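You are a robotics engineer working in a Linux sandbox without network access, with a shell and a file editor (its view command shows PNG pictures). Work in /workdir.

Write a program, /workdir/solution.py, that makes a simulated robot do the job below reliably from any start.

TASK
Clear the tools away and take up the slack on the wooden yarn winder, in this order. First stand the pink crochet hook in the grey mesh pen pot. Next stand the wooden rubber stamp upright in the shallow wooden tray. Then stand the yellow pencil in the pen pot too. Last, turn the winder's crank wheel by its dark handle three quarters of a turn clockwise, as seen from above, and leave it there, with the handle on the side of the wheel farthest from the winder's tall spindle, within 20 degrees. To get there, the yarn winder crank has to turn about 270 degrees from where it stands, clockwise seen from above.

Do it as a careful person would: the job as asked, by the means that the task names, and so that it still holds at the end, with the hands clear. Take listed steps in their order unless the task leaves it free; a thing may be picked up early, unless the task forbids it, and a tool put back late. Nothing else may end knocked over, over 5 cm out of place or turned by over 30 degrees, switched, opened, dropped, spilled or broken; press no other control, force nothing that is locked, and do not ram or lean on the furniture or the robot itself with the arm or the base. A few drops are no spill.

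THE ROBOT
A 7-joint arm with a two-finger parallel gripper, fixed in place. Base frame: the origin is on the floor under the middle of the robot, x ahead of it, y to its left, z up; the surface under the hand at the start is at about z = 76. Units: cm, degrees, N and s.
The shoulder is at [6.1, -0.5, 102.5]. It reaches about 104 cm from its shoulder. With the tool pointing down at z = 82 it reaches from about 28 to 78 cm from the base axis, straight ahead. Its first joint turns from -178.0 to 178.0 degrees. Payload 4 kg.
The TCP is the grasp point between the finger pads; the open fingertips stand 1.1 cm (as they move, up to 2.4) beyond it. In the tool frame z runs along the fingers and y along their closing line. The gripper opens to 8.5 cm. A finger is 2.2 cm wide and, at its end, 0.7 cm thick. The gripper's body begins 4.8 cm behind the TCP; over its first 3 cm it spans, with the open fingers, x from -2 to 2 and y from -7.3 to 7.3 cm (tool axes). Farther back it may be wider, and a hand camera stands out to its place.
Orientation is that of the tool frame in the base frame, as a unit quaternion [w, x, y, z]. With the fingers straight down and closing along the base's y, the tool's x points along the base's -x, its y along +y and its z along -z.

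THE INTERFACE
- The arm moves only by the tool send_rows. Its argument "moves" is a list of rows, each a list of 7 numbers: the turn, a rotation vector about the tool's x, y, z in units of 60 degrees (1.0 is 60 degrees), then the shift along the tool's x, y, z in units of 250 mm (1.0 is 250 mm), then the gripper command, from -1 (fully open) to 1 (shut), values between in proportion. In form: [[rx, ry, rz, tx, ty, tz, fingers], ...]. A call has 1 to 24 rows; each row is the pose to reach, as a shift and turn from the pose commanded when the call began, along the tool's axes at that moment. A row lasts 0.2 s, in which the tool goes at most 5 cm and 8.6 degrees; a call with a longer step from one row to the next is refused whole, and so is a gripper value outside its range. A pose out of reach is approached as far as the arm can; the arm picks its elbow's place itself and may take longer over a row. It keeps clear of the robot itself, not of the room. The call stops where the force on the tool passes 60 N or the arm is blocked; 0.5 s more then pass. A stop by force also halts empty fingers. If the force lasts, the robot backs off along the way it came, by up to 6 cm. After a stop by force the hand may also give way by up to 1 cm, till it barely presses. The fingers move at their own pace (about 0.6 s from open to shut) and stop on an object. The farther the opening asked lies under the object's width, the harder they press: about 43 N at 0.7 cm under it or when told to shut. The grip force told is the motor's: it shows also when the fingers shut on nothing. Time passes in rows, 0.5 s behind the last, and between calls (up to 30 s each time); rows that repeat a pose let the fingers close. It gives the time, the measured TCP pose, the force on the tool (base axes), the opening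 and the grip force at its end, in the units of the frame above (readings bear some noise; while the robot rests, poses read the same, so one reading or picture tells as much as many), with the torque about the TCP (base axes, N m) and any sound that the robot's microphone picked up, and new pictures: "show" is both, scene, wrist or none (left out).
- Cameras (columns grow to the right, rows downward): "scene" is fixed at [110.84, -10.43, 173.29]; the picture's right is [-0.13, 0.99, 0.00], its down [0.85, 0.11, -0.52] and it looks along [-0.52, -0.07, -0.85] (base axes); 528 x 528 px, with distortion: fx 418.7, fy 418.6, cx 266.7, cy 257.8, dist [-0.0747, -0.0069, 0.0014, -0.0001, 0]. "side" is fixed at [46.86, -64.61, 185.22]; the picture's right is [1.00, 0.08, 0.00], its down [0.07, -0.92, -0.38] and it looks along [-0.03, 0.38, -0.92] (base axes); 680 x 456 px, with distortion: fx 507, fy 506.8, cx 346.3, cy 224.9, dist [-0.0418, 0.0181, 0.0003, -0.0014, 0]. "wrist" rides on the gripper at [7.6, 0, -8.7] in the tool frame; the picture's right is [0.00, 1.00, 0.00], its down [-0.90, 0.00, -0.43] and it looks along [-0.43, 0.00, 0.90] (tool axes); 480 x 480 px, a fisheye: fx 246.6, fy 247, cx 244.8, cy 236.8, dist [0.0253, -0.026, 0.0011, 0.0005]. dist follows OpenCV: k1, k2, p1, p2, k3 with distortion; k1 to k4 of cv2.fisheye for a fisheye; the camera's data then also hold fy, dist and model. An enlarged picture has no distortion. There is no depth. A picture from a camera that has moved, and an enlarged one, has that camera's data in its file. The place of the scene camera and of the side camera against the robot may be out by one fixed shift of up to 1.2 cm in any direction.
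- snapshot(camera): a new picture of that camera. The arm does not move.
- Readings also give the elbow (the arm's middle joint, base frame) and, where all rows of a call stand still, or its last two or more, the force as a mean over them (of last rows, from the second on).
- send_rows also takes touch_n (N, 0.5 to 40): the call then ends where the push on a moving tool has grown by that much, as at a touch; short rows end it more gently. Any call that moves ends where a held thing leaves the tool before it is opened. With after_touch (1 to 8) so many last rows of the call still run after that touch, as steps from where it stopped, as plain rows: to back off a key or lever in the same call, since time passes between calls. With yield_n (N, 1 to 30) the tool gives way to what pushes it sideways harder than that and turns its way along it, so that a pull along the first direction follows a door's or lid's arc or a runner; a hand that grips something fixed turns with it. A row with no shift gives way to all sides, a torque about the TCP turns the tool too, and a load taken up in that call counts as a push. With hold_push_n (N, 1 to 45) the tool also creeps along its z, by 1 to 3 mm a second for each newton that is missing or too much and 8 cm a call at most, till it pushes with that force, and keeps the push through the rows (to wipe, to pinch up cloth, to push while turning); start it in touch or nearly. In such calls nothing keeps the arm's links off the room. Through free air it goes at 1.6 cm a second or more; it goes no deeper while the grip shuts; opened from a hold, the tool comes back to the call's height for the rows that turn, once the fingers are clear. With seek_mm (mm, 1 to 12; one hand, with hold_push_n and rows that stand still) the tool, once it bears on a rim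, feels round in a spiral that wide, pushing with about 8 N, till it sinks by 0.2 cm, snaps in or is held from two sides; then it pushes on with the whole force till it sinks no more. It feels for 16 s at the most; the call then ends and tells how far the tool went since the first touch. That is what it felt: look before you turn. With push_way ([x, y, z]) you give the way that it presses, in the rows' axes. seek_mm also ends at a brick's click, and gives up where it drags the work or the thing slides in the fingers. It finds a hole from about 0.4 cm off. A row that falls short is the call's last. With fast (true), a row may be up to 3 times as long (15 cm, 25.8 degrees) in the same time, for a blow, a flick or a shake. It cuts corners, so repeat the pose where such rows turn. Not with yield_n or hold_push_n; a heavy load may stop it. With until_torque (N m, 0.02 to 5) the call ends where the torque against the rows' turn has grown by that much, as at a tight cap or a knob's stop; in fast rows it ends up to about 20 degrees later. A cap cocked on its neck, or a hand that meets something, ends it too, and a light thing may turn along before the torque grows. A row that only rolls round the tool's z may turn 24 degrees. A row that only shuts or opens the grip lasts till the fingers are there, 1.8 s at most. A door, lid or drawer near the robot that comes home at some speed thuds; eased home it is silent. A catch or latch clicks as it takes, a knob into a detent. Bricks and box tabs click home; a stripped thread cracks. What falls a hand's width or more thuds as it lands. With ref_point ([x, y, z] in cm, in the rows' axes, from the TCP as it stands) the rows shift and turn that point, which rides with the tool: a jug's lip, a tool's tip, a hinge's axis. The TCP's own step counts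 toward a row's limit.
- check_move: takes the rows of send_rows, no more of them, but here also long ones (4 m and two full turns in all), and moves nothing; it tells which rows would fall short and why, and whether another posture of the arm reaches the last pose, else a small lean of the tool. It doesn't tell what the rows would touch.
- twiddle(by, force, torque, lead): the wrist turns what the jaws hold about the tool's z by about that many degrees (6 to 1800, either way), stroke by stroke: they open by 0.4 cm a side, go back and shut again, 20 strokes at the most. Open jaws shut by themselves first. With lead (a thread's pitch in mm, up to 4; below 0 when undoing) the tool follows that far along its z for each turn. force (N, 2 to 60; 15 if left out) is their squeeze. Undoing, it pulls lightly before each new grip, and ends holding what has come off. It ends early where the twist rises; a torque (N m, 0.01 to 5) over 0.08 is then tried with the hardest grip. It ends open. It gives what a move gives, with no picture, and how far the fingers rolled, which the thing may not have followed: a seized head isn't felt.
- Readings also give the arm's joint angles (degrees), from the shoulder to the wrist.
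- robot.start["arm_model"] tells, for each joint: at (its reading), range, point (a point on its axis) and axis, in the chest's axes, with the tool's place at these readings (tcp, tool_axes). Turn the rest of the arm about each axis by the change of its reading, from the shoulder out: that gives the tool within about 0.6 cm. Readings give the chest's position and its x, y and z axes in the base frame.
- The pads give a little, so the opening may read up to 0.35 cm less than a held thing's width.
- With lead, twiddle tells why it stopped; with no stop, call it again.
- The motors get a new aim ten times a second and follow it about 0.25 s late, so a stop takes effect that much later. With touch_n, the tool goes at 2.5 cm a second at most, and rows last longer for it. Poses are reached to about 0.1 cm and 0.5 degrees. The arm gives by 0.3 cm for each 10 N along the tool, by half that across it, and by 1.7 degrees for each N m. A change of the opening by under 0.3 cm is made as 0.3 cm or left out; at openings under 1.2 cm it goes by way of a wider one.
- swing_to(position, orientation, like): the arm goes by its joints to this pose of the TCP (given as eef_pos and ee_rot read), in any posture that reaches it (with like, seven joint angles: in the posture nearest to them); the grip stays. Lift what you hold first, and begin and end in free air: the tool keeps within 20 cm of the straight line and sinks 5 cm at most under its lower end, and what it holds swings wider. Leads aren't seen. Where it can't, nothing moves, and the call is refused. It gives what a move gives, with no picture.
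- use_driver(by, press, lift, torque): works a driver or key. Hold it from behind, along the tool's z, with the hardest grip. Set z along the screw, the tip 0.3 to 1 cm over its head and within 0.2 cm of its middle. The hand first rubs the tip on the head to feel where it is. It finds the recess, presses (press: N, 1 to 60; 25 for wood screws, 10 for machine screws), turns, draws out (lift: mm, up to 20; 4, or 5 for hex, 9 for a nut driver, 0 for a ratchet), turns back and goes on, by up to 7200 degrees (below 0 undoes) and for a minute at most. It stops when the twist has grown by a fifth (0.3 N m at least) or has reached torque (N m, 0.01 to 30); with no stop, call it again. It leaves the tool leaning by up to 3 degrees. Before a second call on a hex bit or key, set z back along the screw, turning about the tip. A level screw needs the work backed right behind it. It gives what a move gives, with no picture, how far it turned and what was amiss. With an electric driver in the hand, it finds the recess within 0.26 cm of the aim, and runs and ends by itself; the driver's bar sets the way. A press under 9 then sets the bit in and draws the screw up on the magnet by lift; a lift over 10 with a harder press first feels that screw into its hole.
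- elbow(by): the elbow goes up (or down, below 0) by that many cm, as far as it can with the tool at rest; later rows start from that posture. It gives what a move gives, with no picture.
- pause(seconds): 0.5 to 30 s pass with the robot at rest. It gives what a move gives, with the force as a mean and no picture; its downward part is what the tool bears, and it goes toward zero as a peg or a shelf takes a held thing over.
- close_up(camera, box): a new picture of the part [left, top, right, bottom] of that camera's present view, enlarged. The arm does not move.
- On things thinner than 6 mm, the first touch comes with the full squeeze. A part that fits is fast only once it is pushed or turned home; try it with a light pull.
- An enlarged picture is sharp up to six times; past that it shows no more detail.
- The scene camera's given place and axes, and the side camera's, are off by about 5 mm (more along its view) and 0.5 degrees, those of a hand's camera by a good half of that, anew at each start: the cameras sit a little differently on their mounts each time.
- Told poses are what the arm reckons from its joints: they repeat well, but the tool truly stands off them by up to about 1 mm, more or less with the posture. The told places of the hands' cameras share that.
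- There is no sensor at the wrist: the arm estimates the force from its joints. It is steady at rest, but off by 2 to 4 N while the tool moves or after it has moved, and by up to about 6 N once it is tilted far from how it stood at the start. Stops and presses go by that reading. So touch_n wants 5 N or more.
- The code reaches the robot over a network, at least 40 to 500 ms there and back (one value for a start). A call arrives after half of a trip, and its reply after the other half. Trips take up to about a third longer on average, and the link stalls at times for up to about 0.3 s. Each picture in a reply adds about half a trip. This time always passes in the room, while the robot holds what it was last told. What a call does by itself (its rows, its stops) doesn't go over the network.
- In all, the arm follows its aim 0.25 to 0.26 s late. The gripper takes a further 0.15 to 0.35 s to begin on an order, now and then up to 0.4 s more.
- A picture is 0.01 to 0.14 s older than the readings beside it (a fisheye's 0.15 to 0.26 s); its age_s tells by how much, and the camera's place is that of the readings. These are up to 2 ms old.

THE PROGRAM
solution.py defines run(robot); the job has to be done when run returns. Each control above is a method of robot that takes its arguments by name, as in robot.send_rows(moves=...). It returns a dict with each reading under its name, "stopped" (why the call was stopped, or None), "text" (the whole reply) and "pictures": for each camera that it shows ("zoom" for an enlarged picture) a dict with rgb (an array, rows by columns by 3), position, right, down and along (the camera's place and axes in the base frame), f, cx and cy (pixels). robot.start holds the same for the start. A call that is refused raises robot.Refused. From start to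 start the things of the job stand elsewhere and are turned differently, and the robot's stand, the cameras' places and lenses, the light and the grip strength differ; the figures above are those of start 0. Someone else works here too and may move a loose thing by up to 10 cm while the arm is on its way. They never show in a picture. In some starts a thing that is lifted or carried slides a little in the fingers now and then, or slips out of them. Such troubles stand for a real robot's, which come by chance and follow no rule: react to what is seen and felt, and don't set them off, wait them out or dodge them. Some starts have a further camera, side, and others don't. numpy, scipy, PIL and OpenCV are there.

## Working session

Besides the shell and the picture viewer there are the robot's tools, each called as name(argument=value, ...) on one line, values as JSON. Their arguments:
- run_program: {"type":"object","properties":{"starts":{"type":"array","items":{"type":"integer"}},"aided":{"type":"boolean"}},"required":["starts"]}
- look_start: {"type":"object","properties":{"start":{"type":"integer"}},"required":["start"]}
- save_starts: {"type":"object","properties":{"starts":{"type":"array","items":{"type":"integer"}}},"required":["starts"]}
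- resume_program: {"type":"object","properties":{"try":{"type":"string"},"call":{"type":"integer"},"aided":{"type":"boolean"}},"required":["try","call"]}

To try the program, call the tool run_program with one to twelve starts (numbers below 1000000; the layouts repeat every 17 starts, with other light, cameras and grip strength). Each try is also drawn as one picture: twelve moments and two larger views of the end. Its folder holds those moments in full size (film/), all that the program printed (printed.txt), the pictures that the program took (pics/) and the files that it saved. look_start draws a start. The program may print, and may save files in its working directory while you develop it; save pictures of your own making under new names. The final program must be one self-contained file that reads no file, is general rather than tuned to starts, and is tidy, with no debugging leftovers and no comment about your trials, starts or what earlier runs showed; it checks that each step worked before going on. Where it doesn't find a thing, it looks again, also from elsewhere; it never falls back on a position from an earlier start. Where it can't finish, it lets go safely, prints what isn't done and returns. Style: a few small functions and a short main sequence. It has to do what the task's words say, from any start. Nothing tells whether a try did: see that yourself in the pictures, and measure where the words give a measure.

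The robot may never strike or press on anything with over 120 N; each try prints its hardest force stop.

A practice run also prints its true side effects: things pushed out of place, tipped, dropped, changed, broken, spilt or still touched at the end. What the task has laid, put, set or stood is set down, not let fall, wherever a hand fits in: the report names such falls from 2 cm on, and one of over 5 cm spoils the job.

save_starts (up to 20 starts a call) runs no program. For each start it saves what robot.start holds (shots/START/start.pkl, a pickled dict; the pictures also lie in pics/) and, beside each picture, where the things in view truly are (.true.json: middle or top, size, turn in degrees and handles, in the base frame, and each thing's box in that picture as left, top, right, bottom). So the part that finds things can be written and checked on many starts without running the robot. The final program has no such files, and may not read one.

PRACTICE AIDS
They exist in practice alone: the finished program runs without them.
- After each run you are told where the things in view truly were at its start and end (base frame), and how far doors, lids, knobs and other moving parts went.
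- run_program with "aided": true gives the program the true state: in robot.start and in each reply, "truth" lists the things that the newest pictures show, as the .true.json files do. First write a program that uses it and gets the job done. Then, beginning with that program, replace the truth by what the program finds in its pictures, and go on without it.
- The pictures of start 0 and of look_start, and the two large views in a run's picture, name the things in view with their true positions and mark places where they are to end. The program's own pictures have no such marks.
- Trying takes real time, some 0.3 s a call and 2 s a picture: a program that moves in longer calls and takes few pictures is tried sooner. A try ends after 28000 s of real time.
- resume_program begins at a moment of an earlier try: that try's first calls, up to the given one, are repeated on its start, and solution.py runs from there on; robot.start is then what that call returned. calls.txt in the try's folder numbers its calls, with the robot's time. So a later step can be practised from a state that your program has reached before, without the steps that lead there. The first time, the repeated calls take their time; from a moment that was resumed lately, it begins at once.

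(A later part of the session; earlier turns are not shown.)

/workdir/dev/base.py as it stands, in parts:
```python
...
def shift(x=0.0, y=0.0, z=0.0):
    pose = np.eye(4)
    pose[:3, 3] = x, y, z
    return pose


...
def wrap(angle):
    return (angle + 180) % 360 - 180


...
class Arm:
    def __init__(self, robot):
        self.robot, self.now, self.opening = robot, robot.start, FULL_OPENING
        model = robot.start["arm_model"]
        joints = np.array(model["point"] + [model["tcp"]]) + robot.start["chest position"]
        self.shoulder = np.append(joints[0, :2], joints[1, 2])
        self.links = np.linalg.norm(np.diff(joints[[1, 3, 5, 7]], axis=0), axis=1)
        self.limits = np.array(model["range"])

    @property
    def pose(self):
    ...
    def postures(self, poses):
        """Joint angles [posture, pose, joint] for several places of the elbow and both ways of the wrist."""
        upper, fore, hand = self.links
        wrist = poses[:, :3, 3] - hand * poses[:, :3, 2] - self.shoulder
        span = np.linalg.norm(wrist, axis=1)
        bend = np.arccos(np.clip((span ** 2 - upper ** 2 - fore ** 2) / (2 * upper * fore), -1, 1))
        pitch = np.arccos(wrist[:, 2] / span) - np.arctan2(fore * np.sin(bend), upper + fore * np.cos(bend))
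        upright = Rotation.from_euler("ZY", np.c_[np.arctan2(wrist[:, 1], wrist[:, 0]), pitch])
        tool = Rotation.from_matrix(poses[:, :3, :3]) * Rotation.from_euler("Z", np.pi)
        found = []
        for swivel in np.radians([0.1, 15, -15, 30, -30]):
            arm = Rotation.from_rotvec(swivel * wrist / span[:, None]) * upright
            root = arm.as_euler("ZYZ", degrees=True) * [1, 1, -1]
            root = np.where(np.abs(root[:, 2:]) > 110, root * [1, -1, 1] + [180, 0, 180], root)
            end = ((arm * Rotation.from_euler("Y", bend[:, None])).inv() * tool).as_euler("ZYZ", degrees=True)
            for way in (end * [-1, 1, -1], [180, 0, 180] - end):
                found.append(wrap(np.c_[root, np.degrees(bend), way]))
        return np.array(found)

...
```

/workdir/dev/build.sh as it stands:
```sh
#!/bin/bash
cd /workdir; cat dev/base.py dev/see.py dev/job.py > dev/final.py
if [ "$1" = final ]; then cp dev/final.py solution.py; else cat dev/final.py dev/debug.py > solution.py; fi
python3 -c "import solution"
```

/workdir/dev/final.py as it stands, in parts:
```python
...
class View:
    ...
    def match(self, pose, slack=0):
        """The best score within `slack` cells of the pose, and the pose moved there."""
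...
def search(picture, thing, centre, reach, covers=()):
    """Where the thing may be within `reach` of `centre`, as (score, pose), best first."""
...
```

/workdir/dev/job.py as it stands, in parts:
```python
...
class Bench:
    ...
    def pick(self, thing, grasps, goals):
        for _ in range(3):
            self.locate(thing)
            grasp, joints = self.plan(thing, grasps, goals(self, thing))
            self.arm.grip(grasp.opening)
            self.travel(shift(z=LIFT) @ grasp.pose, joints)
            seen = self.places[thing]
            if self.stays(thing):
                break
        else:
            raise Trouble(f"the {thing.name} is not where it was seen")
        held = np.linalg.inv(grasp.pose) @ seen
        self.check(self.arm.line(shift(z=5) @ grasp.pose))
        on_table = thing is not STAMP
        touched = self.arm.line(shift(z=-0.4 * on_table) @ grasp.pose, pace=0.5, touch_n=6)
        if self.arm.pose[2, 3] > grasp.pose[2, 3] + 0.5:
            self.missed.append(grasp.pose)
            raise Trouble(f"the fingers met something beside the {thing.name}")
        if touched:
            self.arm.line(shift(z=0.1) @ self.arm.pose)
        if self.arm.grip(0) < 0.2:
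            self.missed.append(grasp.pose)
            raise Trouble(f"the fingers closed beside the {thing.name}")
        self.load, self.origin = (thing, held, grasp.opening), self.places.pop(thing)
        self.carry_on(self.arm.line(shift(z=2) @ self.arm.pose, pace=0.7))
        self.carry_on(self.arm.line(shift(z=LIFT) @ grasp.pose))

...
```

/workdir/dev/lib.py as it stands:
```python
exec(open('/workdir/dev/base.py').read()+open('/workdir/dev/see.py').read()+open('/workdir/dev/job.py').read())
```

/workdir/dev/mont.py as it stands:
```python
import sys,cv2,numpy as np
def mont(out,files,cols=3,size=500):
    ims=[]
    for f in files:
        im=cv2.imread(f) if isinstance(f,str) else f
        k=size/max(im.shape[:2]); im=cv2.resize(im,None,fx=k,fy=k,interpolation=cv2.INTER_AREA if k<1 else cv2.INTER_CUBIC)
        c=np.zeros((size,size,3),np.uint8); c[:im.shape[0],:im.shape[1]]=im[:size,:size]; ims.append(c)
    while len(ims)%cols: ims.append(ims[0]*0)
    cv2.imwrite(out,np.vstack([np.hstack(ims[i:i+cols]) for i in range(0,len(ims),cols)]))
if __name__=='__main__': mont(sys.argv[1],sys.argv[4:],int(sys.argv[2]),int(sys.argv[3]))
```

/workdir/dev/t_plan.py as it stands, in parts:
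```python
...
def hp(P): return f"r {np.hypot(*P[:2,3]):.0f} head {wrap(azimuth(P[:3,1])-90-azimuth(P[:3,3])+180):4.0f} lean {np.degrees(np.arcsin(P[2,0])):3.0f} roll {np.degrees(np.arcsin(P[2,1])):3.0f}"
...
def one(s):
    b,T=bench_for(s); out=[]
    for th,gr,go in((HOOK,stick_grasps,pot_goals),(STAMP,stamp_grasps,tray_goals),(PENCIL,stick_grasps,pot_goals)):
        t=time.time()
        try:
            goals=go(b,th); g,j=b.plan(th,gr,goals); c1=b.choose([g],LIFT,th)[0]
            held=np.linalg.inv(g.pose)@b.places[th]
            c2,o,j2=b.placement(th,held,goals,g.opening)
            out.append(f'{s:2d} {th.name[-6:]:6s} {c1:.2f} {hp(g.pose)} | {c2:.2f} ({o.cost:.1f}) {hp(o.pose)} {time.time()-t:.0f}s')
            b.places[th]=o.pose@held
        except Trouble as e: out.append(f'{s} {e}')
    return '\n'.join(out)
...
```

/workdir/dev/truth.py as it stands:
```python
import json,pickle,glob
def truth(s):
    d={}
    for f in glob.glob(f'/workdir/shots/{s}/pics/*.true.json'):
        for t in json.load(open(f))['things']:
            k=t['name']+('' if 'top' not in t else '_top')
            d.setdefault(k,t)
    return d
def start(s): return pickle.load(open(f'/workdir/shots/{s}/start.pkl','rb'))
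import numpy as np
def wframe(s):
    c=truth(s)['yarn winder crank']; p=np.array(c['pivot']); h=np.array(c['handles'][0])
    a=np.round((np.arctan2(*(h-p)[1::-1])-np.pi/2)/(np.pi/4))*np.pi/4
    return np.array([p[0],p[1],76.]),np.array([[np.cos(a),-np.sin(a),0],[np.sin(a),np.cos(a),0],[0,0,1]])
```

View /workdir/runs/007_start9/film.png

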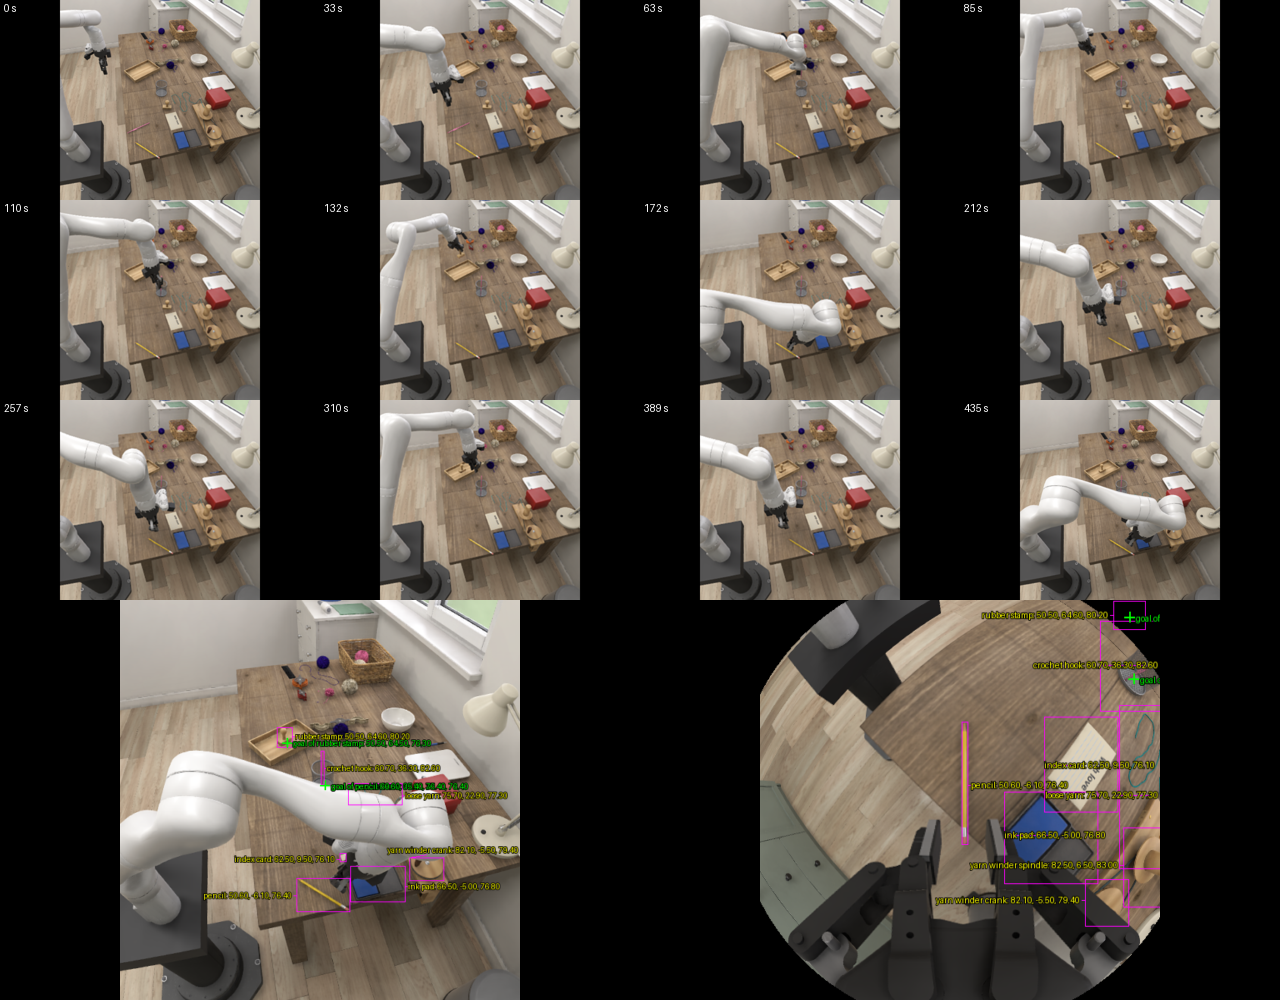

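```bash
cd /workdir; python3 - <<'EOF'
import sys; sys.path.insert(0,'dev')
from truth import *
print(start(0)['arm_model']['range'])
for s in list(range(34))+[1014,5003,77777]:
    st=start(s); o,R=wframe(s); p=np.array(st['eef_pos'])
    print(s,[round(x) for x in st['joint angles']],p.round(),np.round(st['ee_rot'],2),'uv',(R.T@(p-o)).round()[:2],'base uv',(R.T@(-o)).round()[:2], 'elbow z',round(st['elbow'][2]))
EOF
```

```text
[[-175.0, 175.0], [-126.0, 126.0], [-175.0, 175.0], [2.0, 145.0], [-175.0, 175.0], [-117.0, 117.0], [-175.0, 175.0]]
0 [12, 29, 43, 80, -20, 78, -148] [ 53. -12. 101.] [-0.  0.  1.  0.] uv [24. 36.] base uv [-30.  48.] elbow z 139
1 [0, 18, -36, 90, 11, 76, 142] [ 42.  18. 104.] [0. 0. 1. 0.] uv [ 9. 35.] base uv [-10.  78.] elbow z 143
2 [-4, 28, 37, 78, -17, 79, -140] [ 50. -21. 102.] [0. 0. 1. 0.] uv [15. 36.] base uv [-34.  58.] elbow z 140
3 [-80, 20, 1, 84, 0, 77, -99] [ 13. -44. 104.] [0. 0. 1. 0.] uv [ 9. 28.] base uv [-4. 72.] elbow z 142
4 [119, -44, 80, 91, 44, 96, 143] [ 46.  -6. 106.] [0. 0. 1. 0.] uv [-20.  27.] base uv [-15.  72.] elbow z 133
5 [9, 30, -31, 78, 16, 75, 140] [ 50.  23. 100.] [0. 0. 1. 0.] uv [18. 33.] base uv [-5. 82.] elbow z 139
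6 [-54, 25, 1, 86, -1, 69, -125] [ 33. -39.  98.] [0. 0. 1. 0.] uv [19. 34.] base uv [-14.  72.] elbow z 140
7 [0, 28, 38, 79, -17, 78, -142] [ 51. -19. 102.] [ 0.  0.  1. -0.] uv [-12.  13.] base uv [-35.  63.] elbow z 139
8 [-12, 14, 27, 84, -6, 83, -142] [ 41. -22. 109.] [ 0. -0.  1.  0.] uv [ 9. 38.] base uv [-5. 82.] elbow z 143
9 [64, 22, -1, 86, 0, 72, 116] [ 26.  41. 101.] [0. 0. 1. 0.] uv [46. 57.] base uv [ 5. 82.] elbow z 142
10 [-43, 30, -78, 84, 29, 89, 146] [ 46.   3. 108.] [0. 0. 1. 0.] uv [-21.  26.] base uv [-25.  72.] elbow z 139
11 [42, 20, -6, 90, 2, 71, 132] [ 36.  31. 101.] [0. 0. 1. 0.] uv [47. 46.] base uv [15. 82.] elbow z 142
12 [33, 27, -7, 76, 3, 78, 140] [ 45.  30. 103.] [0. 0. 1. 0.] uv [25. 27.] base uv [-5. 72.] elbow z 140
13 [-43, 48, -88, 85, 49, 92, 137] [ 51.  -0. 101.] [0. 0. 1. 0.] uv [ 0. 27.] base uv [ 0. 78.] elbow z 131
14 [14, 29, 41, 81, -19, 77, -152] [ 54.  -9. 101.] [0. 0. 1. 0.] uv [27. 38.] base uv [-4. 83.] elbow z 139
15 [68, 17, 0, 83, 0, 80, 112] [ 22.  40. 106.] [0. 0. 1. 0.] uv [26. 50.] base uv [-15.  72.] elbow z 143
16 [28, 16, -15, 92, 4, 72, 136] [ 38.  26. 103.] [0. 0. 1. 0.] uv [27. 40.] base uv [ 0. 78.] elbow z 143
17 [-49, 17, 1, 93, 0, 70, -130] [ 33. -32. 101.] [0. 0. 1. 0.] uv [ 4. 16.] base uv [-30.  48.] elbow z 143
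18 [24, 15, -18, 85, 5, 81, 138] [ 38.  25. 107.] [0. 0. 1. 0.] uv [16. 39.] base uv [-10.  78.] elbow z 143
19 [-17, 27, 29, 75, -13, 81, -134] [ 46. -28. 104.] [-0.  0.  1.  0.] uv [12. 29.] base uv [-34.  58.] elbow z 140
20 [-72, 17, 3, 98, -1, 66, -105] [ 17. -39.  99.] [-0.  0.  1. -0.] uv [13. 33.] base uv [-4. 72.] elbow z 143
21 [-29, 35, -52, 81, 28, 77, 156] [ 54.   1. 100.] [0. 0. 1. 0.] uv [-14.  18.] base uv [-15.  72.] elbow z 137
22 [16, 30, 44, 84, -22, 74, -149] [ 53. -10.  99.] [-0. -0.  1.  0.] uv [-14.  29.] base uv [-5. 82.] elbow z 139
23 [-74, 18, 5, 82, -2, 80, -102] [ 16. -43. 106.] [0. 0. 1. 0.] uv [ 1. 30.] base uv [-14.  72.] elbow z 143
24 [52, 18, -1, 93, 0, 69, 127] [ 31.  34. 101.] [ 0. -0.  1.  0.] uv [11. 64.] base uv [-35.  63.] elbow z 143
25 [-28, 25, -64, 90, 22, 80, 142] [ 45.  11. 105.] [0. 0. 1. 0.] uv [35. 59.] base uv [-5. 82.] elbow z 141
26 [32, 23, -9, 72, 4, 85, 140] [ 44.  29. 108.] [0. 0. 1. 0.] uv [34. 39.] base uv [ 5. 82.] elbow z 141
27 [21, 22, -21, 88, 8, 72, 137] [ 42.  26. 101.] [ 0. -0.  1.  0.] uv [ 1. 31.] base uv [-25.  72.] elbow z 142
28 [9, 17, 35, 85, -10, 81, -154] [ 47. -12. 106.] [-0.  0.  1.  0.] uv [ 4. 36.] base uv [15. 82.] elbow z 143
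29 [125, -42, 81, 94, 41, 93, 136] [ 45.   0. 105.] [0. 0. 1. 0.] uv [-5. 27.] base uv [-5. 72.] elbow z 134
30 [42, 15, -3, 87, 1, 79, 134] [ 36.  29. 106.] [0. 0. 1. 0.] uv [30. 42.] base uv [ 0. 78.] elbow z 143
31 [-4, 28, 38, 76, -17, 82, -138] [ 50. -22. 104.] [-0.  0.  1.  0.] uv [15. 32.] base uv [-5. 82.] elbow z 140
32 [22, 29, -20, 81, 10, 71, 137] [47. 28. 98.] [0. 0. 1. 0.] uv [13. 26.] base uv [-15.  72.] elbow z 139
33 [46, 15, -3, 83, 1, 83, 132] [ 34.  31. 108.] [0. 0. 1. 0.] uv [31. 43.] base uv [ 0. 78.] elbow z 143
1014 [22, 24, -20, 84, 8, 73, 137] [ 44.  27. 101.] [0. 0. 1. 0.] uv [42. 39.] base uv [15. 82.] elbow z 141
5003 [44, 37, 86, 92, -37, 86, -137] [ 49.  -4. 102.] [0. 0. 1. 0.] uv [-8. 34.] base uv [-5. 82.] elbow z 136
77777 [-83, 20, 1, 86, 0, 74, -96] [ 11. -44. 102.] [-0.  0.  1.  0.] uv [-23.  13.] base uv [-34.  58.] elbow z 142
```

```bash
cd /workdir; python3 - <<'EOF'
s=open('dev/base.py').read()
s=s.replace('''        self.limits = np.array(model["range"])
''','''        self.limits = np.array(model["range"])
        self.limits[4], self.limits[5, 0] = (-110, 110), 0
''')
s=s.replace("for several places of the elbow and both ways of the wrist.","for several places of the elbow, with the wrist bent downward.")
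s=s.replace('''            for way in (end * [-1, 1, -1], [180, 0, 180] - end):
                found.append(wrap(np.c_[root, np.degrees(bend), way]))''','''            found.append(wrap(np.c_[root, np.degrees(bend), end * [-1, 1, -1]]))''')
open('dev/base.py','w').write(s)
s=open('dev/job.py').read()
s=s.replace("shift(z=-0.4 * on_table)","shift(z=-0.8 * on_table)")
open('dev/job.py','w').write(s)
s=open('dev/t_plan.py').read()
s=s.replace("{hp(g.pose)} |","{hp(g.pose)} {j[4:].round()} |").replace("{hp(o.pose)} {time","{hp(o.pose)} {j2[4:].round()} {time")
open('dev/t_plan.py','w').write(s)
EOF
OMP_NUM_THREADS=1 python3 dev/t_plan.py "range(17)" | sed 's/ roll  *-\?0//g'; dev/build.sh
```

```text
 0 t hook 0.89 r 56 head  165 lean  25 [ 18. 102. 154.] | 0.48 (0.0) r 82 head -148 lean -45 [ -42.   50. -114.] 1s
 0  stamp 0.28 r 64 head  -50 lean  30 [ 32.  53. -74.] | 1.07 (0.0) r 85 head   33 lean  30 [-20.  68.  44.] 11s
 0 pencil 0.78 r 59 head   53 lean  25 [-30.  52.  86.] | 0.69 (0.1) r 81 head  144 lean -45 [ 40.  53. 116.] 3s
 1 t hook 0.77 r 52 head -166 lean  25 [ -19.  100. -156.] | 0.47 (0.0) r 83 head  145 lean -45 [ 41.  58. 114.] 2s
 1  stamp 0.21 r 66 head   66 lean  30 [-32.  66.  89.] | 1.02 (0.0) r 79 head  -11 lean  30 [ 12.  51. -24.] 13s
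 1 pencil 0.06 r 50 head  114 lean  25 [ -8.  73. 122.] | 0.70 (0.1) r 83 head -147 lean -45 [ -53.   56. -117.] 3s
 2 t hook 0.60 r 49 head -177 lean  25 [ -19.   95. -155.] | 0.53 (0.3) r 92 head -146 lean -55 [ -49.   54. -114.] 1s
 2  stamp 0.30 r 70 head  -68 lean  45 [  49.   70. -102.] | 1.06 (0.0) r 91 head   24 lean  45 [-51.  49.  57.] 16s
 2 pencil 0.08 r 57 head  -65 lean  25 [ 30.  55. -96.] | 1.47 (0.3) r 92 head -146 lean -55 [ -46.   57. -118.] 1s
 3 t hook 0.41 r 42 head  152 lean  25 [ 15.  90. 145.] | 0.46 (0.0) r 54 head -119 lean -45 [-48.  72. -69.] 2s
 3  stamp 0.24 r 82 head  -26 lean  30 [ 16.  59. -33.] | 0.90 (0.0) r 77 head  -32 lean  30 [ 39.  57. -55.] 7s
 3 pencil 2.72 r 36 head    7 lean  15 [ 34.  41. -20.] | 0.89 (0.4) r 55 head -108 lean -65 [-37.  75. -69.] 5s
 4 t hook 0.32 r 43 head   70 lean  25 [-33.  50. 105.] | 0.49 (0.0) r 64 head  134 lean -45 [51. 60. 85.] 2s
 4  stamp 0.96 r 84 head   54 lean  45 [-45.  68.  80.] | 1.13 (0.0) r 88 head   -4 lean  45 [ 58.  40. -41.] 4s
 4 pencil 0.28 r 49 head  157 lean  25 [ 14.  90. 141.] | 0.80 (0.1) r 62 head  -87 lean -45 [-17.  92. -85.] 4s
 5 t hook 0.83 r 49 head  -28 lean  25 [ 33.  33. -70.] | 0.46 (0.0) r 71 head  141 lean -45 [50. 52. 95.] 2s
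 5  stamp 0.22 r 74 head   61 lean  30 [-30.  71.  80.] | 0.90 (0.0) r 80 head   41 lean  30 [-23.  64.  52.] 7s
 5 pencil 0.53 r 46 head  122 lean  25 [ -7.  73. 128.] | 0.78 (0.1) r 71 head -151 lean -45 [ -45.   38. -112.] 4s
 6 t hook 0.06 r 47 head  -88 lean  25 [  29.   61. -114.] | 0.50 (0.0) r 49 head -113 lean -45 [-46.  76. -61.] 2s
 6  stamp 0.53 r 84 head  -15 lean  30 [  7.  62. -15.] | 0.91 (0.0) r 84 head  -24 lean  30 [ 15.  59. -32.] 5s
 6 pencil 0.89 r 54 head  155 lean  25 [  5. 101. 157.] | 0.58 (0.1) r 48 head   99 lean -45 [43. 82. 61.] 3s
 7 t hook 0.95 r 50 head  156 lean  25 [ 14.  91. 143.] | 0.45 (0.0) r 73 head -132 lean -45 [-48.  58. -94.] 2s
 7  stamp 0.30 r 76 head  -61 lean  45 [ 48.  69. -96.] | 1.08 (0.0) r 91 head   23 lean  45 [-48.  46.  50.] 9s
 7 pencil 1.05 r 51 head   16 lean  15 [ 36.  46. -19.] | 0.87 (0.4) r 74 head -111 lean -65 [-52.  77. -77.] 3s
 8 t hook 0.09 r 49 head -135 lean  25 [   4.   82. -135.] | 0.52 (0.0) r 49 head -103 lean -45 [-43.  81. -58.] 2s
 8  stamp 0.23 r 77 head  -53 lean  30 [ 29.  68. -70.] | 0.90 (0.0) r 77 head  -39 lean  30 [ 43.  63. -68.] 9s
 8 pencil 0.71 r 51 head  144 lean  25 [  1.  89. 147.] | 0.61 (0.1) r 49 head  110 lean -45 [46. 77. 64.] 3s
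 9 t hook 0.70 r 46 head -177 lean  25 [ 21.  92. 159.] | 0.45 (0.0) r 70 head  120 lean -45 [32. 68. 92.] 2s
 9  stamp 0.22 r 64 head   72 lean  30 [-32.  70.  97.] | 1.01 (0.0) r 81 head   -8 lean  30 [-28.  54.  -0.] 11s
 9 pencil 0.53 r 48 head  147 lean  25 [ 12.  86. 137.] | 0.68 (0.1) r 69 head -101 lean -45 [-31.  86. -88.] 4s
10 t hook 0.45 r 55 head  -72 lean  25 [  28.   64. -106.] | 0.52 (0.0) r 71 head  123 lean -45 [47. 73. 88.] 2s
10  stamp 0.32 r 75 head   37 lean  30 [-26.  52.  56.] | 1.02 (0.0) r 85 head    5 lean  30 [-1. 60.  2.] 4s
10 pencil 0.62 r 50 head -166 lean  25 [ -19.   97. -155.] | 0.78 (0.1) r 70 head  -98 lean -45 [-17.  90. -95.] 4s
11 t hook 1.40 r 45 head    6 lean  15 [-27.  39.  35.] | 0.67 (0.3) r 41 head  102 lean -65 [43. 83. 45.] 2s
11  stamp 0.16 r 70 head   57 lean  15 [-14.  75.  66.] | 0.90 (0.0) r 72 head   29 lean  15 [-8. 70. 30.] 14s
11 pencil 0.83 r 53 head -158 lean  25 [ -15.   95. -145.] | 1.33 (0.0) r 41 head   95 lean -45 [29. 83. 61.] 4s
12 t hook 0.13 r 49 head  131 lean  25 [ -5.  80. 132.] | 0.47 (0.0) r 59 head  127 lean -45 [50. 65. 76.] 2s
12  stamp 0.27 r 82 head   33 lean  30 [-22.  60.  47.] | 1.04 (0.0) r 76 head   -6 lean  30 [-31.  49.   6.] 8s
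12 pencil 0.23 r 41 head  171 lean  25 [ 16.  85. 147.] | 0.66 (0.1) r 57 head  -95 lean -45 [-31.  82. -76.] 4s
13 t hook 0.62 r 51 head -167 lean  25 [ -18.   97. -154.] | 0.51 (0.0) r 69 head  129 lean -45 [48. 65. 88.] 2s
13  stamp 0.26 r 70 head   55 lean  30 [-31.  63.  79.] | 0.99 (0.0) r 83 head  -16 lean  30 [ 14.  59. -29.] 12s
13 pencil 0.55 r 59 head  159 lean  15 [ 20.  92. 144.] | 0.94 (0.4) r 70 head  118 lean -65 [66. 82. 69.] 4s
14 t hook 0.56 r 56 head  147 lean  25 [  1.  95. 148.] | 0.47 (0.0) r 77 head -122 lean -45 [-46.  74. -93.] 2s
14  stamp 4.06 r 77 head  107 lean   0 roll  24 [26. 53. 97.] | 3.31 (3.2) r 61 head   -1 lean   0 roll  24 [ 25.  74. -19.] 8s
14 pencil 0.53 r 47 head  141 lean  25 [ 12.  86. 135.] | 0.89 (0.4) r 75 head -132 lean -55 [-46.  53. -91.] 4s
15 t hook 1.15 r 45 head -174 lean  15 [ 23.  81. 156.] | 0.59 (0.3) r 58 head  119 lean -65 [56. 69. 58.] 3s
15  stamp 0.28 r 69 head   62 lean  45 [-50.  64. 102.] | 0.87 (0.0) r 79 head   53 lean  45 [-46.  62.  82.] 14s
15 pencil 0.62 r 44 head -141 lean  25 [ -11.   82. -134.] | 1.24 (0.0) r 59 head  131 lean -45 [50. 64. 81.] 4s
16 t hook 0.35 r 50 head -129 lean  25 [   3.   84. -137.] | 0.44 (0.0) r 73 head  131 lean -45 [47. 64. 93.] 2s
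16  stamp 0.21 r 68 head   67 lean  30 [-31.  70.  90.] | 1.00 (0.0) r 80 head    6 lean  30 [-39.  55.  22.] 13s
16 pencil 0.74 r 47 head -162 lean  25 [ -16.   90. -147.] | 0.87 (0.4) r 74 head  120 lean -55 [42. 72. 88.] 4s
```

```bash
cd /workdir; cat > dev/summ.py <<'EOF'
import sys,re,glob,numpy as np
# compact view of a run's log: grips, slides, moves, stops, checks
for pat in sys.argv[1:]:
  for d in sorted(glob.glob(f'runs/{pat}*')):
    print('==',d); last=None; n=''; prevw=None; out=[]
    for l in open(d+'/log.txt'):
        l=l.rstrip()
        m=re.match(r'(\d+) (\w+) ([\d.]+) \[(.*?)\] F \[(.*?)\] w ([\d.-]+) ([\d.-]+) q \[.*?\] ?(.*)',l)
        if m:
            n=m[1]; z=float(m[4].split(',')[2]); w=float(m[6]); f=float(m[7]); F=np.linalg.norm(eval(m[5]))
            if prevw is not None and (f>3 or prevf>3) and (abs(w-prevw)>.12 or abs(f-prevf)>3) and f>3: out.append(f'{n}:grip {w} {f}N')
            if F>12: out.append(f'{n}:F{F:.0f}')
            if m[8].strip() and 'changed by as much' not in m[8]: out.append(f'{n}:STOP z{z:.1f} {m[8][:70]}')
            prevw,prevf=w,f; continue
        if 'inhand' in l:
            v=np.array([float(x) for x in re.search(r'\[(.*?)\]',l)[1].split()]); rest=l.split(']',1)[1]
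            if last is None or np.abs(v-last).max()>.3: out.append(f'{n}:hand{v.round(1)}{rest}'); last=v
        elif 'MOVED' in l: out.append(f'{n}:'+re.sub(r'\s+',' ',l.strip()))
        elif 'TEXT' in l or 'REFUSED' in l: out.append(f'{n}:'+l.strip()[:150])
        elif 'set_down' in l: last=None; out.append('DOWN\n')
        elif l.strip().startswith(('in_pot','in_tray','note')): out.append(l.strip().split('(')[0])
        elif 'crank ' in l and 'search' not in l: out.append(l.strip())
        elif 'search' in l:
            m=re.search(r'search (.*?) ([\d.]+) \[.*err \[(.*?)\]',l)
            if not m: out.append(f'{n}:'+l.strip()[:30])
            elif n and (float(m[2])<.5 or np.hypot(*map(float,m[3].split()))>1.1): out.append(f'{n}:see {m[1]} {m[2]} err[{m[3]}]')
    print(' '.join(out))
EOF
python3 dev/summ.py 007
```

```text
== runs/007_start9
14:grip 0.59 25.4N 15:hand[-0.1 -0.1 -0. ] 4 [78.0, 78.6] 21:MOVED crochet hook [60.8, 36.4, 83.5] -> [60.7 36.3 82.6] -107.0 55 DOWN
 in_pot True  38:grip 2.88 26.9N 39:hand[0.3 0.  0.2] 1 [78.0, 85.7] DOWN
 61:MOVED pencil [42.4, -6.0, 76.4] -> [50.1 -4.3 76.4] 136.0 90 63:grip 0.0 22.0N 79:grip 0.68 14.7N 80:hand[-0.6  0.  -0.4] 78 [77.6, 78.7] 81:grip 0.0 21.7N 81:STOP z91.0 stopped in row 5: the held thing left the tool; the commanded pose is  81:hand[-6.5 -0.6 10.6] 54 [75.8, 76.9] 95:grip 0.78 26.4N 96:hand[-0.8  0.1 -0.3] 54 [77.9, 79.0] 99:100 swing_to REFUSED it found no way there; nothing moved DOWN
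 118:grip 0.68 26.5N 119:hand[-0.7  0.  -0.3] 83 [77.6, 78.5] 122:123 swing_to REFUSED it found no way there; nothing moved DOWN
 142:grip 0.65 25.7N 143:hand[-0.8 -0.  -0.3] 81 [77.8, 78.7] 146:147 swing_to REFUSED it found no way there; nothing moved 149:hand[-1.  0.  0.] 81 [78.1, 80.0] 150:hand[-0.8  0.  -0.3] 81 [75.9, 76.8] DOWN
```

run_program(starts=[9,0,2,4], aided=true)

```text
start 9: the program ran to its end; ended at 417 s after 181 calls; force stops 0; side effects: pencil on the floor; pencil was dropped, not set down; picture: runs/008_start9/film.png
truly, at the start (base frame, cm): crochet hook middle [39.8, 9.1, 76.3], turned -164.0 degrees; pot top [60.6, 35.4, 76.4], turned -154.0 degrees; rubber stamp middle [61.0, 20.5, 79.8], turned 163.0 degrees; wooden tray top [50.5, 64.5, 76.3], turned -153.0 degrees; pencil middle [42.4, -6.0, 76.4], turned 134.0 degrees; yarn winder crank middle [82.1, -5.5, 79.4], turned to 0.0 degrees (shut 0.0, open 360.0); pen pot middle [60.6, 35.4, 80.9], turned -154.0 degrees; wooden tray middle [50.5, 64.5, 77.5], turned -153.0 degrees
truly, at the end (base frame, cm): crochet hook middle [60.7, 36.2, 82.5], turned -94.0 degrees; pot top [60.6, 35.3, 76.4], turned -154.0 degrees; rubber stamp middle [50.3, 64.2, 80.2], turned 118.0 degrees; wooden tray top [50.5, 64.5, 76.3], turned -153.0 degrees; yarn winder crank middle [82.1, -5.5, 79.4], turned to 0.0 degrees (shut 0.0, open 360.0)
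truly, parts that move: yarn winder crank turns from 0 (shut) to 360 (open) degrees: 0 at the start, 0 to 0 on the way, 0 at the end; yarn winder spindle turns from 0 (shut) to 360 (open) degrees: 0 at the start, 0 to 0 on the way, 0 at the end; cream second upper arch turns from 0 (shut) to 180 (open) degrees: 168 at the start, 168 to 168 on the way, 168 at the end; cream second lower arch turns from 0 (shut) to 180 (open) degrees: 168 at the start, 168 to 168 on the way, 168 at the end; desk lamp switch slides from 0 (shut) to 2 (open) mm: -0 at the start, -0 to -0 on the way, -0 at the end; kitchen scale tare button slides from 0 (shut) to 2 (open) mm: -0 at the start, -0 to -0 on the way, -0 at the end
the pencil slipped out
the pencil was not found
the pencil was not found
the pencil was not found
the pencil was not found
Not done: stand the pencil in the pen pot; turn the crank

start 0: the program ran to its end; ended at 437 s after 160 calls; force stops 0; side effects: none; picture: runs/008_start0/film.png
truly, at the start (base frame, cm): crochet hook middle [51.1, -4.5, 76.3], turned 159.0 degrees; pot top [75.1, -30.9, 76.4], turned -29.0 degrees; rubber stamp middle [31.9, -55.9, 79.8], turned 20.0 degrees; wooden tray top [85.3, -9.9, 76.3], turned 156.0 degrees; pencil middle [59.2, -22.4, 76.4], turned -152.0 degrees; yarn winder crank middle [29.5, -47.1, 79.4], turned to 0.0 degrees (shut 0.0, open 360.0); index card middle [44.5, -27.5, 76.1], turned -177.0 degrees; pen pot middle [75.1, -30.9, 80.9], turned -29.0 degrees; loose yarn middle [57.9, -40.7, 77.3]; ink pad middle [30.0, -31.5, 76.8], turned -180.0 degrees; wooden tray middle [85.3, -9.9, 77.5], turned 156.0 degrees; yarn winder spindle middle [41.5, -47.5, 83.0], turned to 0.0 degrees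 (shut 0.0, open 360.0)
truly, at the end (base frame, cm): crochet hook middle [75.7, -33.1, 83.5], turned 101.0 degrees; pot top [75.1, -30.8, 76.4], turned -29.0 degrees; rubber stamp middle [85.7, -9.8, 80.2], turned 163.0 degrees; wooden tray top [85.3, -9.9, 76.3], turned 156.0 degrees; pencil middle [76.2, -32.1, 83.6], turned -66.0 degrees; yarn winder crank middle [29.1, -47.5, 79.4], turned to 270.5 degrees (shut 0.0, open 360.0); yarn winder spindle middle [41.5, -47.5, 83.0], turned to 811.4 degrees (shut 0.0, open 360.0); loose yarn middle [50.8, -42.0, 79.4]; ink pad middle [30.0, -31.5, 76.8], turned -180.0 degrees; index card middle [44.5, -27.5, 76.1], turned -177.0 degrees; box lid middle [52.5, -61.5, 83.1], turned -176.0 degrees; gift box middle [52.5, -61.5, 80.1], turned -176.0 degrees; desk lamp middle [44.4, -74.5, 98.8], turned 105.0 degrees; desk lamp switch middle [36.3, -71.9, 78.2], slid to -0.0 (shut 0.0, open 0.2); kitchen scale tare button middle [64.5, -63.9, 77.9], slid to -0.0 (shut 0.0, open 0.2)
truly, parts that move: yarn winder crank turns from 0 (shut) to 360 (open) degrees: 0 at the start, 0 to 270.5 on the way, 270.5 at the end; yarn winder spindle turns from 0 (shut) to 360 (open) degrees: 0 at the start, 0 to 811.4 on the way, 811.4 at the end; kitchen scale tare button slides from 0 (shut) to 2 (open) mm: -0 at the start, -0 to -0 on the way, -0 at the end; cream second upper arch turns from 0 (shut) to 180 (open) degrees: 168 at the start, 168 to 168 on the way, 168 at the end; cream second lower arch turns from 0 (shut) to 180 (open) degrees: 168 at the start, 168 to 168 on the way, 168 at the end; desk lamp switch slides from 0 (shut) to 2 (open) mm: -0 at the start, -0 to -0 on the way, -0 at the end
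the fingers closed beside the pencil
the pencil slipped out
Done.

start 2: the program ran to its end; ended at 457 s after 178 calls; force stops 0; side effects: stamp tipped; picture: runs/008_start2/film.png
truly, at the start (base frame, cm): crochet hook middle [34.0, -27.7, 76.3], turned 144.0 degrees; pot top [84.9, -37.3, 76.4], turned 5.0 degrees; rubber stamp middle [51.1, -47.6, 79.8], turned -21.0 degrees; wooden tray top [89.5, -19.4, 76.3], turned -169.0 degrees; pencil middle [55.8, -21.2, 76.4], turned -81.0 degrees; yarn winder crank middle [34.5, -57.1, 79.4], turned to 0.0 degrees (shut 0.0, open 360.0); index card middle [49.5, -37.5, 76.1], turned -177.0 degrees; ink pad middle [35.0, -41.5, 76.8], turned 180.0 degrees; loose yarn middle [62.9, -50.7, 77.3]; yarn winder spindle middle [46.5, -57.5, 83.0], turned to 0.0 degrees (shut 0.0, open 360.0); pen pot middle [84.9, -37.3, 80.9], turned 5.0 degrees
truly, at the end (base frame, cm): crochet hook middle [87.3, -36.7, 83.5], turned -166.0 degrees; pot top [84.9, -37.3, 76.4], turned 5.0 degrees; rubber stamp middle [82.2, -18.1, 77.8], turned 14.0 degrees; wooden tray top [89.5, -19.4, 76.3], turned -169.0 degrees; pencil middle [55.8, -21.2, 76.4], turned -81.0 degrees; yarn winder crank middle [34.5, -57.1, 79.4], turned to 0.0 degrees (shut 0.0, open 360.0)
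truly, parts that move: yarn winder crank turns from 0 (shut) to 360 (open) degrees: 0 at the start, 0 to 0 on the way, 0 at the end; yarn winder spindle turns from 0 (shut) to 360 (open) degrees: 0 at the start, 0 to 0 on the way, 0 at the end; cream second upper arch turns from 0 (shut) to 180 (open) degrees: 168 at the start, 168 to 168 on the way, 168 at the end; cream second lower arch turns from 0 (shut) to 180 (open) degrees: 168 at the start, 168 to 168 on the way, 168 at the end; desk lamp switch slides from 0 (shut) to 2 (open) mm: -0 at the start, -0 to -0 on the way, -0 at the end; kitchen scale tare button slides from 0 (shut) to 2 (open) mm: -0 at the start, -0 to -0 on the way, -0 at the end
the tray is not where it was seen
the held thing left the tool; the commanded pose is now the measured one
the rubber stamp was not found
the rubber stamp was not found
the rubber stamp was not found
Not done: stand the stamp in the tray; stand the pencil in the pen pot; turn the crank

start 4: the program ran to its end; ended at 387 s after 124 calls; force stops 0; side effects: stamp tipped; picture: runs/008_start4/film.png
truly, at the start (base frame, cm): crochet hook middle [27.6, 35.9, 76.3], turned 117.0 degrees; pot top [35.2, 52.9, 76.4], turned 177.0 degrees; rubber stamp middle [80.5, 23.9, 79.8], turned -44.0 degrees; wooden tray top [40.0, 78.6, 76.3], turned -145.0 degrees; pencil middle [37.4, 22.0, 76.4], turned 4.0 degrees; yarn winder crank middle [72.1, 14.5, 79.4], turned to 0.0 degrees (shut 0.0, open 360.0); ink pad middle [56.5, 15.0, 76.8], turned -90.0 degrees
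truly, at the end (base frame, cm): crochet hook middle [34.4, 53.8, 82.7], turned 110.0 degrees; pot top [35.2, 52.9, 76.4], turned 176.0 degrees; rubber stamp middle [41.3, 57.5, 78.3], turned 118.0 degrees; wooden tray top [40.0, 78.6, 76.3], turned -145.0 degrees; pencil middle [37.4, 22.0, 76.4], turned 4.0 degrees; yarn winder crank middle [72.1, 14.5, 79.4], turned to 0.0 degrees (shut 0.0, open 360.0); pen pot middle [35.2, 52.9, 80.9], turned 176.0 degrees; wooden tray middle [40.0, 78.6, 77.5], turned -145.0 degrees; loose yarn middle [65.7, 42.9, 77.3]; index card middle [52.5, 29.5, 76.1], turned -87.0 degrees; pompom hanging loop middle [67.5, 79.9, 76.5]; pompom middle [65.9, 84.8, 78.6]; cream second upper arch middle [58.9, 91.0, 78.1], turned to 168.0 degrees (shut 0.0, open 180.0); cream second lower arch middle [58.9, 91.0, 77.2], turned to 168.0 degrees (shut 0.0, open 180.0); short pompom tie middle [70.5, 84.4, 76.3]; long pompom tie middle [70.9, 84.4, 76.5]
truly, parts that move: yarn winder crank turns from 0 (shut) to 360 (open) degrees: 0 at the start, 0 to 0 on the way, 0 at the end; cream second upper arch turns from 0 (shut) to 180 (open) degrees: 168 at the start, 168 to 168 on the way, 168 at the end; cream second lower arch turns from 0 (shut) to 180 (open) degrees: 168 at the start, 168 to 168 on the way, 168 at the end; yarn winder spindle turns from 0 (shut) to 360 (open) degrees: 0 at the start, 0 to 0 on the way, 0 at the end; desk lamp switch slides from 0 (shut) to 2 (open) mm: -0 at the start, -0 to -0 on the way, -0 at the end; kitchen scale tare button slides from 0 (shut) to 2 (open) mm: -0 at the start, -0 to -0 on the way, -0 at the end
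the tray is not where it was seen
the held thing left the tool; the commanded pose is now the measured one
the fingers met something beside the rubber stamp
the fingers met something beside the rubber stamp
the fingers met something beside the rubber stamp
Not done: stand the stamp in the tray; stand the pencil in the pen pot; turn the crank
```

```bash
cd /workdir; python3 dev/summ.py 008 | cut -c1-1500
```

```text
== runs/008_start0
14:grip 0.6 41.0N 15:hand[ 0.2 -0.1  0.1] 7 [78.0, 78.7] 19:see pen pot 0.43 err[-0.11  0.07] 23:MOVED crochet hook [75.3, -31.6, 83.9] -> [ 75.8 -33.2 83.5] 102.0 70 DOWN
 in_pot True  41:grip 2.84 42.8N 42:hand[0.2 0.  0.1] 2 [78.0, 85.8] 49:MOVED rubber stamp [85.7, -9.5, 80.3] -> [85.7 -9.8 80.2] 163.0 0 DOWN
 63:MOVED pencil [59.2, -22.4, 76.4] -> [ 68.7 -21.5 76.4] -155.0 0 65:grip 0.0 34.8N 81:grip 0.76 42.3N 82:hand[ 0.4 -0.   0.1] 1 [78.0, 78.8] 83:grip 0.0 34.4N 83:STOP z88.3 stopped in row 4: the held thing left the tool; the commanded pose is  83:hand[-4.1  0.4  8.8] 18 [75.9, 76.9] 96:grip 0.68 42.4N 97:hand[ 0.4 -0.1  0.2] 19 [77.9, 78.9] 103:MOVED pencil [75.7, -31.8, 84.5] -> [ 76.2 -32.1 83.6] -66.0 55 DOWN
 in_pot True  115:grip 1.84 16.7N crank 2.3 116:grip 1.84 21.3N crank 74.7 125:grip 1.84 16.7N crank 73.5 126:grip 1.88 20.4N crank 156.5 135:grip 1.84 17.6N crank 153.0 crank 202.5 crank 202.9 145:grip 1.84 18.3N crank 202.0 146:grip 1.93 22.5N crank 256.0 crank 256.1 155:grip 1.93 16.5N crank 256.8 156:grip 1.84 19.9N crank 270.3 crank 270.5
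== runs/008_start2
15:grip 0.6 24.3N 16:hand[ 0.3 -0.2  0.2] 22 [77.8, 78.8] 24:MOVED crochet hook [85.9, -37.1, 83.9] -> [ 87.3 -36.7 83.5] -166.0 72 DOWN
 in_pot True  42:grip 2.8 25.5N 43:hand[ 0.1  0.1 -0. ] 3 [78.0, 85.9] 47:see tray 0.38 err[0.06 0.52] 51:see tray 0.37 err[-0.    0.47] 55:see tray 0.38 err[-0.01  0.47] DOWN
 79:grip 2.76 26.2N 80:hand[ 0.2 -0.   0.2] 2 [78.0, 85.8] 84:grip 0.0 21.3N 84:STOP z97.3 the held thing left the tool; the commanded pose is now the measured o 84:TEXT ['heard: thud'] 84:hand[-14.7  -4.5   8.5] 96 [75.8, 80.4] 85:MOVED rubber stamp [82.4, -17.9, 78.1] -> [ 82.2 -18.1 77.8] 14.0 90 90:search rubber stamp none (0.0s 90:see rubber stamp 0.32 err[-25.89  -7.95] 90:see rubber stamp 0.28 err[-27.18 -35.85] 94:see rubber stamp 0.10 err[-25.28  -7.6 ] 96:see rubber stamp 0.13 err[-46.69 -47.87] 98:see rubber stamp 0.08 err[-25.66  -3.66] 100:see rubber stamp 0.15 err[-50.18 -49.05] 103:search rubber stamp none (0.0s 105:see rubber stamp 0.08 err[-25.74  -7.16] 107:see rubber stamp 0.08 err[-30.03  -1.09] 109:see rubber stamp 0.09 err[-27.15   0.29] 112:see rubber stamp 0.03 err[-58.23 -35.54] 115:search rubber stamp none (0.0s 121:search rubber stamp none (0.0s 121:see rubber stamp 0.32 err[-25.85  -7.66] 121:see rubber stamp 0.27 err[-26.99 -35.82] 125:see rubber stamp 0.09 err[-25.27  -7.65] 127:see rubber stamp 0.13 err[-46.92 -47.75] 129:see rubber stamp 0.08 err[-25.7   -3.92] 131:see rubber stamp 0.16 err[-49.94 -48.9 ] 134:search rubber stamp none (0.0s 136:see rubber stamp 0.09 err[-25.76  -7.12] 138:see rubber stamp 0.09 err[-29.61  -1.43] 140:see rubber stamp 0.09 err[-27.19   0.39] 143:see rubber stamp 0.02 err[-57.63 -35.38] 146:search rubber stamp none (0.0s 152:search rubber stamp none (0.0s 152:see rubber stamp 0.32 err[-25.77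  -7.97] 152:see rubber 
== runs/008_start4
13:grip 0.6 32.9N 14:hand[-0.2  0.  -0. ] 18 [77.8, 78.7] 20:MOVED crochet hook [34.7, 53.7, 83.6] -> [34.3 53.8 82.8] 111.0 79 DOWN
 in_pot True  38:grip 2.8 33.5N 39:hand[ 0.1  0.1 -0. ] 2 [78.0, 85.8] 44:see tray 0.37 err[-0.13  0.47] 48:see tray 0.37 err[-0.04  0.44] 52:see tray 0.36 err[-0.09  0.48] 60:MOVED rubber stamp [80.7, 24.1, 80.1] -> [81.1 23.9 79.8] -50.0 0 DOWN
 76:grip 2.84 34.2N 77:hand[0.1 0.1 0. ] 2 [78.0, 85.8] 81:grip 0.0 26.7N 81:STOP z101.2 the held thing left the tool; the commanded pose is now the measured o 81:TEXT ['heard: thud'] 81:hand[-21.9 -13.2   5.5] 93 [76.0, 82.7] 82:MOVED rubber stamp [40.0, 58.5, 79.3] -> [41.2 57.6 78.3] 117.0 110 87:see rubber stamp 0.38 err[-2.06  0.79] 87:see rubber stamp 0.22 err[ 29.27 -49.01] 87:see rubber stamp 0.50 err[-0.5  -1.24]
== runs/008_start9
14:grip 0.59 25.0N 15:hand[-0.1 -0.1  0. ] 4 [77.9, 78.6] 21:MOVED crochet hook [60.4, 36.3, 83.5] -> [60.7 36.2 82.5] -94.0 54 DOWN
 in_pot True  39:grip 2.85 27.2N 40:hand[ 0.   0.1 -0. ] 2 [78.0, 85.8] DOWN
 65:grip 0.78 26.7N 66:hand[-0.7  0.  -0.3] 1 [78.0, 78.8] 67:grip 0.0 21.6N 67:STOP z93.7 stopped in row 5: the held thing left the tool; the commanded pose is  67:hand[-40.  -14.   33.6] 105 [39.0, 49.2] 68:TEXT ['heard: thud, thud'] 68:MOVED pencil [47.4, -30.9, 44.1] -> [ 48.2 -42.5 0.4] -80.0 72 72:search pencil none (0.0s) 72:search pencil none (0.1s) 72:search pencil none (0.0s) 76:search pencil none (0.0s) 78:search pencil none (0.0s) 80:search pencil none (0.0s) 82:search pencil none (0.0s) 85:search pencil none (0.0s) 87:search pencil none (0.0s) 89:search pencil none (0.0s) 91:search pencil none (0.0s) 93:search pencil none (0.0s) 96:search pencil none (0.0s) 100:search pencil none (0.0s) 100:search pencil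 none (0.1s) 100:search pencil none (0.1s) 104:search pencil none (0.0s) 106:search pencil none (0.0s) 108:search pencil none (0.0s) 110:search pencil none (0.0s) 113:search pencil none (0.0s) 115:search pencil none (0.0s) 117:search pencil none (0.0s) 119:search pencil none (0.0s) 121:search pencil none (0.0s) 124:search pencil none (0.0s) 128:search pencil none (0.0s) 128:search pencil none (0.0s) 128:search pencil none (0.1s) 132:search pencil none (0.0s) 134:search pencil none (0.0s) 136:search pencil none (0.0s) 138:search pencil none (0.0s) 141:search pencil none (0.0s) 143:search pencil none (0.0s) 145:search pencil none (0.0s) 147:search pencil none (0.0s) 149:search pencil none (0.0s) 152:search pencil none (0.0s) 156:search pencil none (0.0s) 156:search 
```

```bash
cd /workdir; ls runs/008_start2/pics | head -30 | tr '\n' ' '; grep -n "snapshot" runs/008_start2/log.txt | head -14 | tr '\n' ' '; grep -n "snapshot" runs/008_start4/log.txt | sed -n 1,30p | tr '\n' ' '; ls runs/008_start4/pics | tr '\n' ' '
```

```text
000_scene.json 000_scene.png 000_side.json 000_side.png 000_wrist.json 000_wrist.png 004_wrist.json 004_wrist.png 008_wrist.json 008_wrist.png 015_wrist.json 015_wrist.png 028_wrist.json 028_wrist.png 039_wrist.json 039_wrist.png 042_wrist.json 042_wrist.png 045_wrist.json 045_wrist.png 048_wrist.json 048_wrist.png 054_wrist.json 054_wrist.png 065_wrist.json 065_wrist.png 068_wrist.json 068_wrist.png 070_wrist.json 070_wrist.png 11:3 snapshot wrist 15:6 snapshot wrist 22:11 snapshot wrist 38:21 snapshot wrist 52:29 snapshot wrist 56:31 snapshot wrist 59:33 snapshot wrist 64:35 snapshot wrist 70:39 snapshot wrist 85:48 snapshot wrist 90:50 snapshot wrist 95:52 snapshot wrist 100:54 snapshot wrist 105:56 snapshot wrist 11:3 snapshot wrist 14:5 snapshot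 wrist 20:9 snapshot wrist 32:17 snapshot wrist 46:25 snapshot wrist 50:27 snapshot wrist 53:29 snapshot wrist 58:31 snapshot wrist 64:35 snapshot wrist 81:45 snapshot wrist 86:47 snapshot wrist 91:49 snapshot wrist 96:51 snapshot wrist 101:53 snapshot wrist 106:55 snapshot wrist 124:65 snapshot wrist 127:67 snapshot wrist 132:69 snapshot wrist 138:73 snapshot wrist 157:84 snapshot wrist 160:86 snapshot wrist 165:88 snapshot wrist 167:89 snapshot side 169:90 snapshot scene 172:92 snapshot wrist 177:95 snapshot wrist 183:100 snapshot wrist 186:102 snapshot wrist 191:104 snapshot wrist 197:108 snapshot wrist 000_scene.json 000_scene.png 000_side.json 000_side.png 000_wrist.json 000_wrist.png 004_wrist.json 004_wrist.png 007_wrist.json 007_wrist.png 013_wrist.json 013_wrist.png 024_wrist.json 024_wrist.png 035_wrist.json 035_wrist.png 037_wrist.json 037_wrist.png 041_wrist.json 041_wrist.png 044_wrist.json 044_wrist.png 050_wrist.json 050_wrist.png 063_wrist.json 063_wrist.png 065_wrist.json 065_wrist.png 068_wrist.json 068_wrist.png 070_wrist.json 070_wrist.png 073_wrist.json 073_wrist.png 075_wrist.json 075_wrist.png 088_wrist.json 088_wrist.png 090_wrist.json 090_wrist.png 093_wrist.json 093_wrist.png 098_wrist.json 098_wrist.png 111_wrist.json 111_wrist.png 113_wrist.json 113_wrist.png 115_wrist.json 115_wrist.png 116_side.json 116_side.png 118_scene.json 118_scene.png 120_wrist.json 120_wrist.png 124_wrist.json 124_wrist.png 130_wrist.json 130_wrist.png 132_wrist.json 132_wrist.png 134_wrist.json 134_wrist.png 139_wrist.json 139_wrist.png 146_wrist.json 146_wrist.png 148_wrist.json 148_wrist.png 150_wrist.json 150_wrist.png 154_wrist.json 154_wrist.png 
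```

```bash
cd /workdir; python3 dev/mont.py dev/a.png 3 420 runs/008_start2/pics/{028,039,065}_wrist.png runs/008_start4/pics/{024,063,120}_wrist.png
```

```text
(no output)
```

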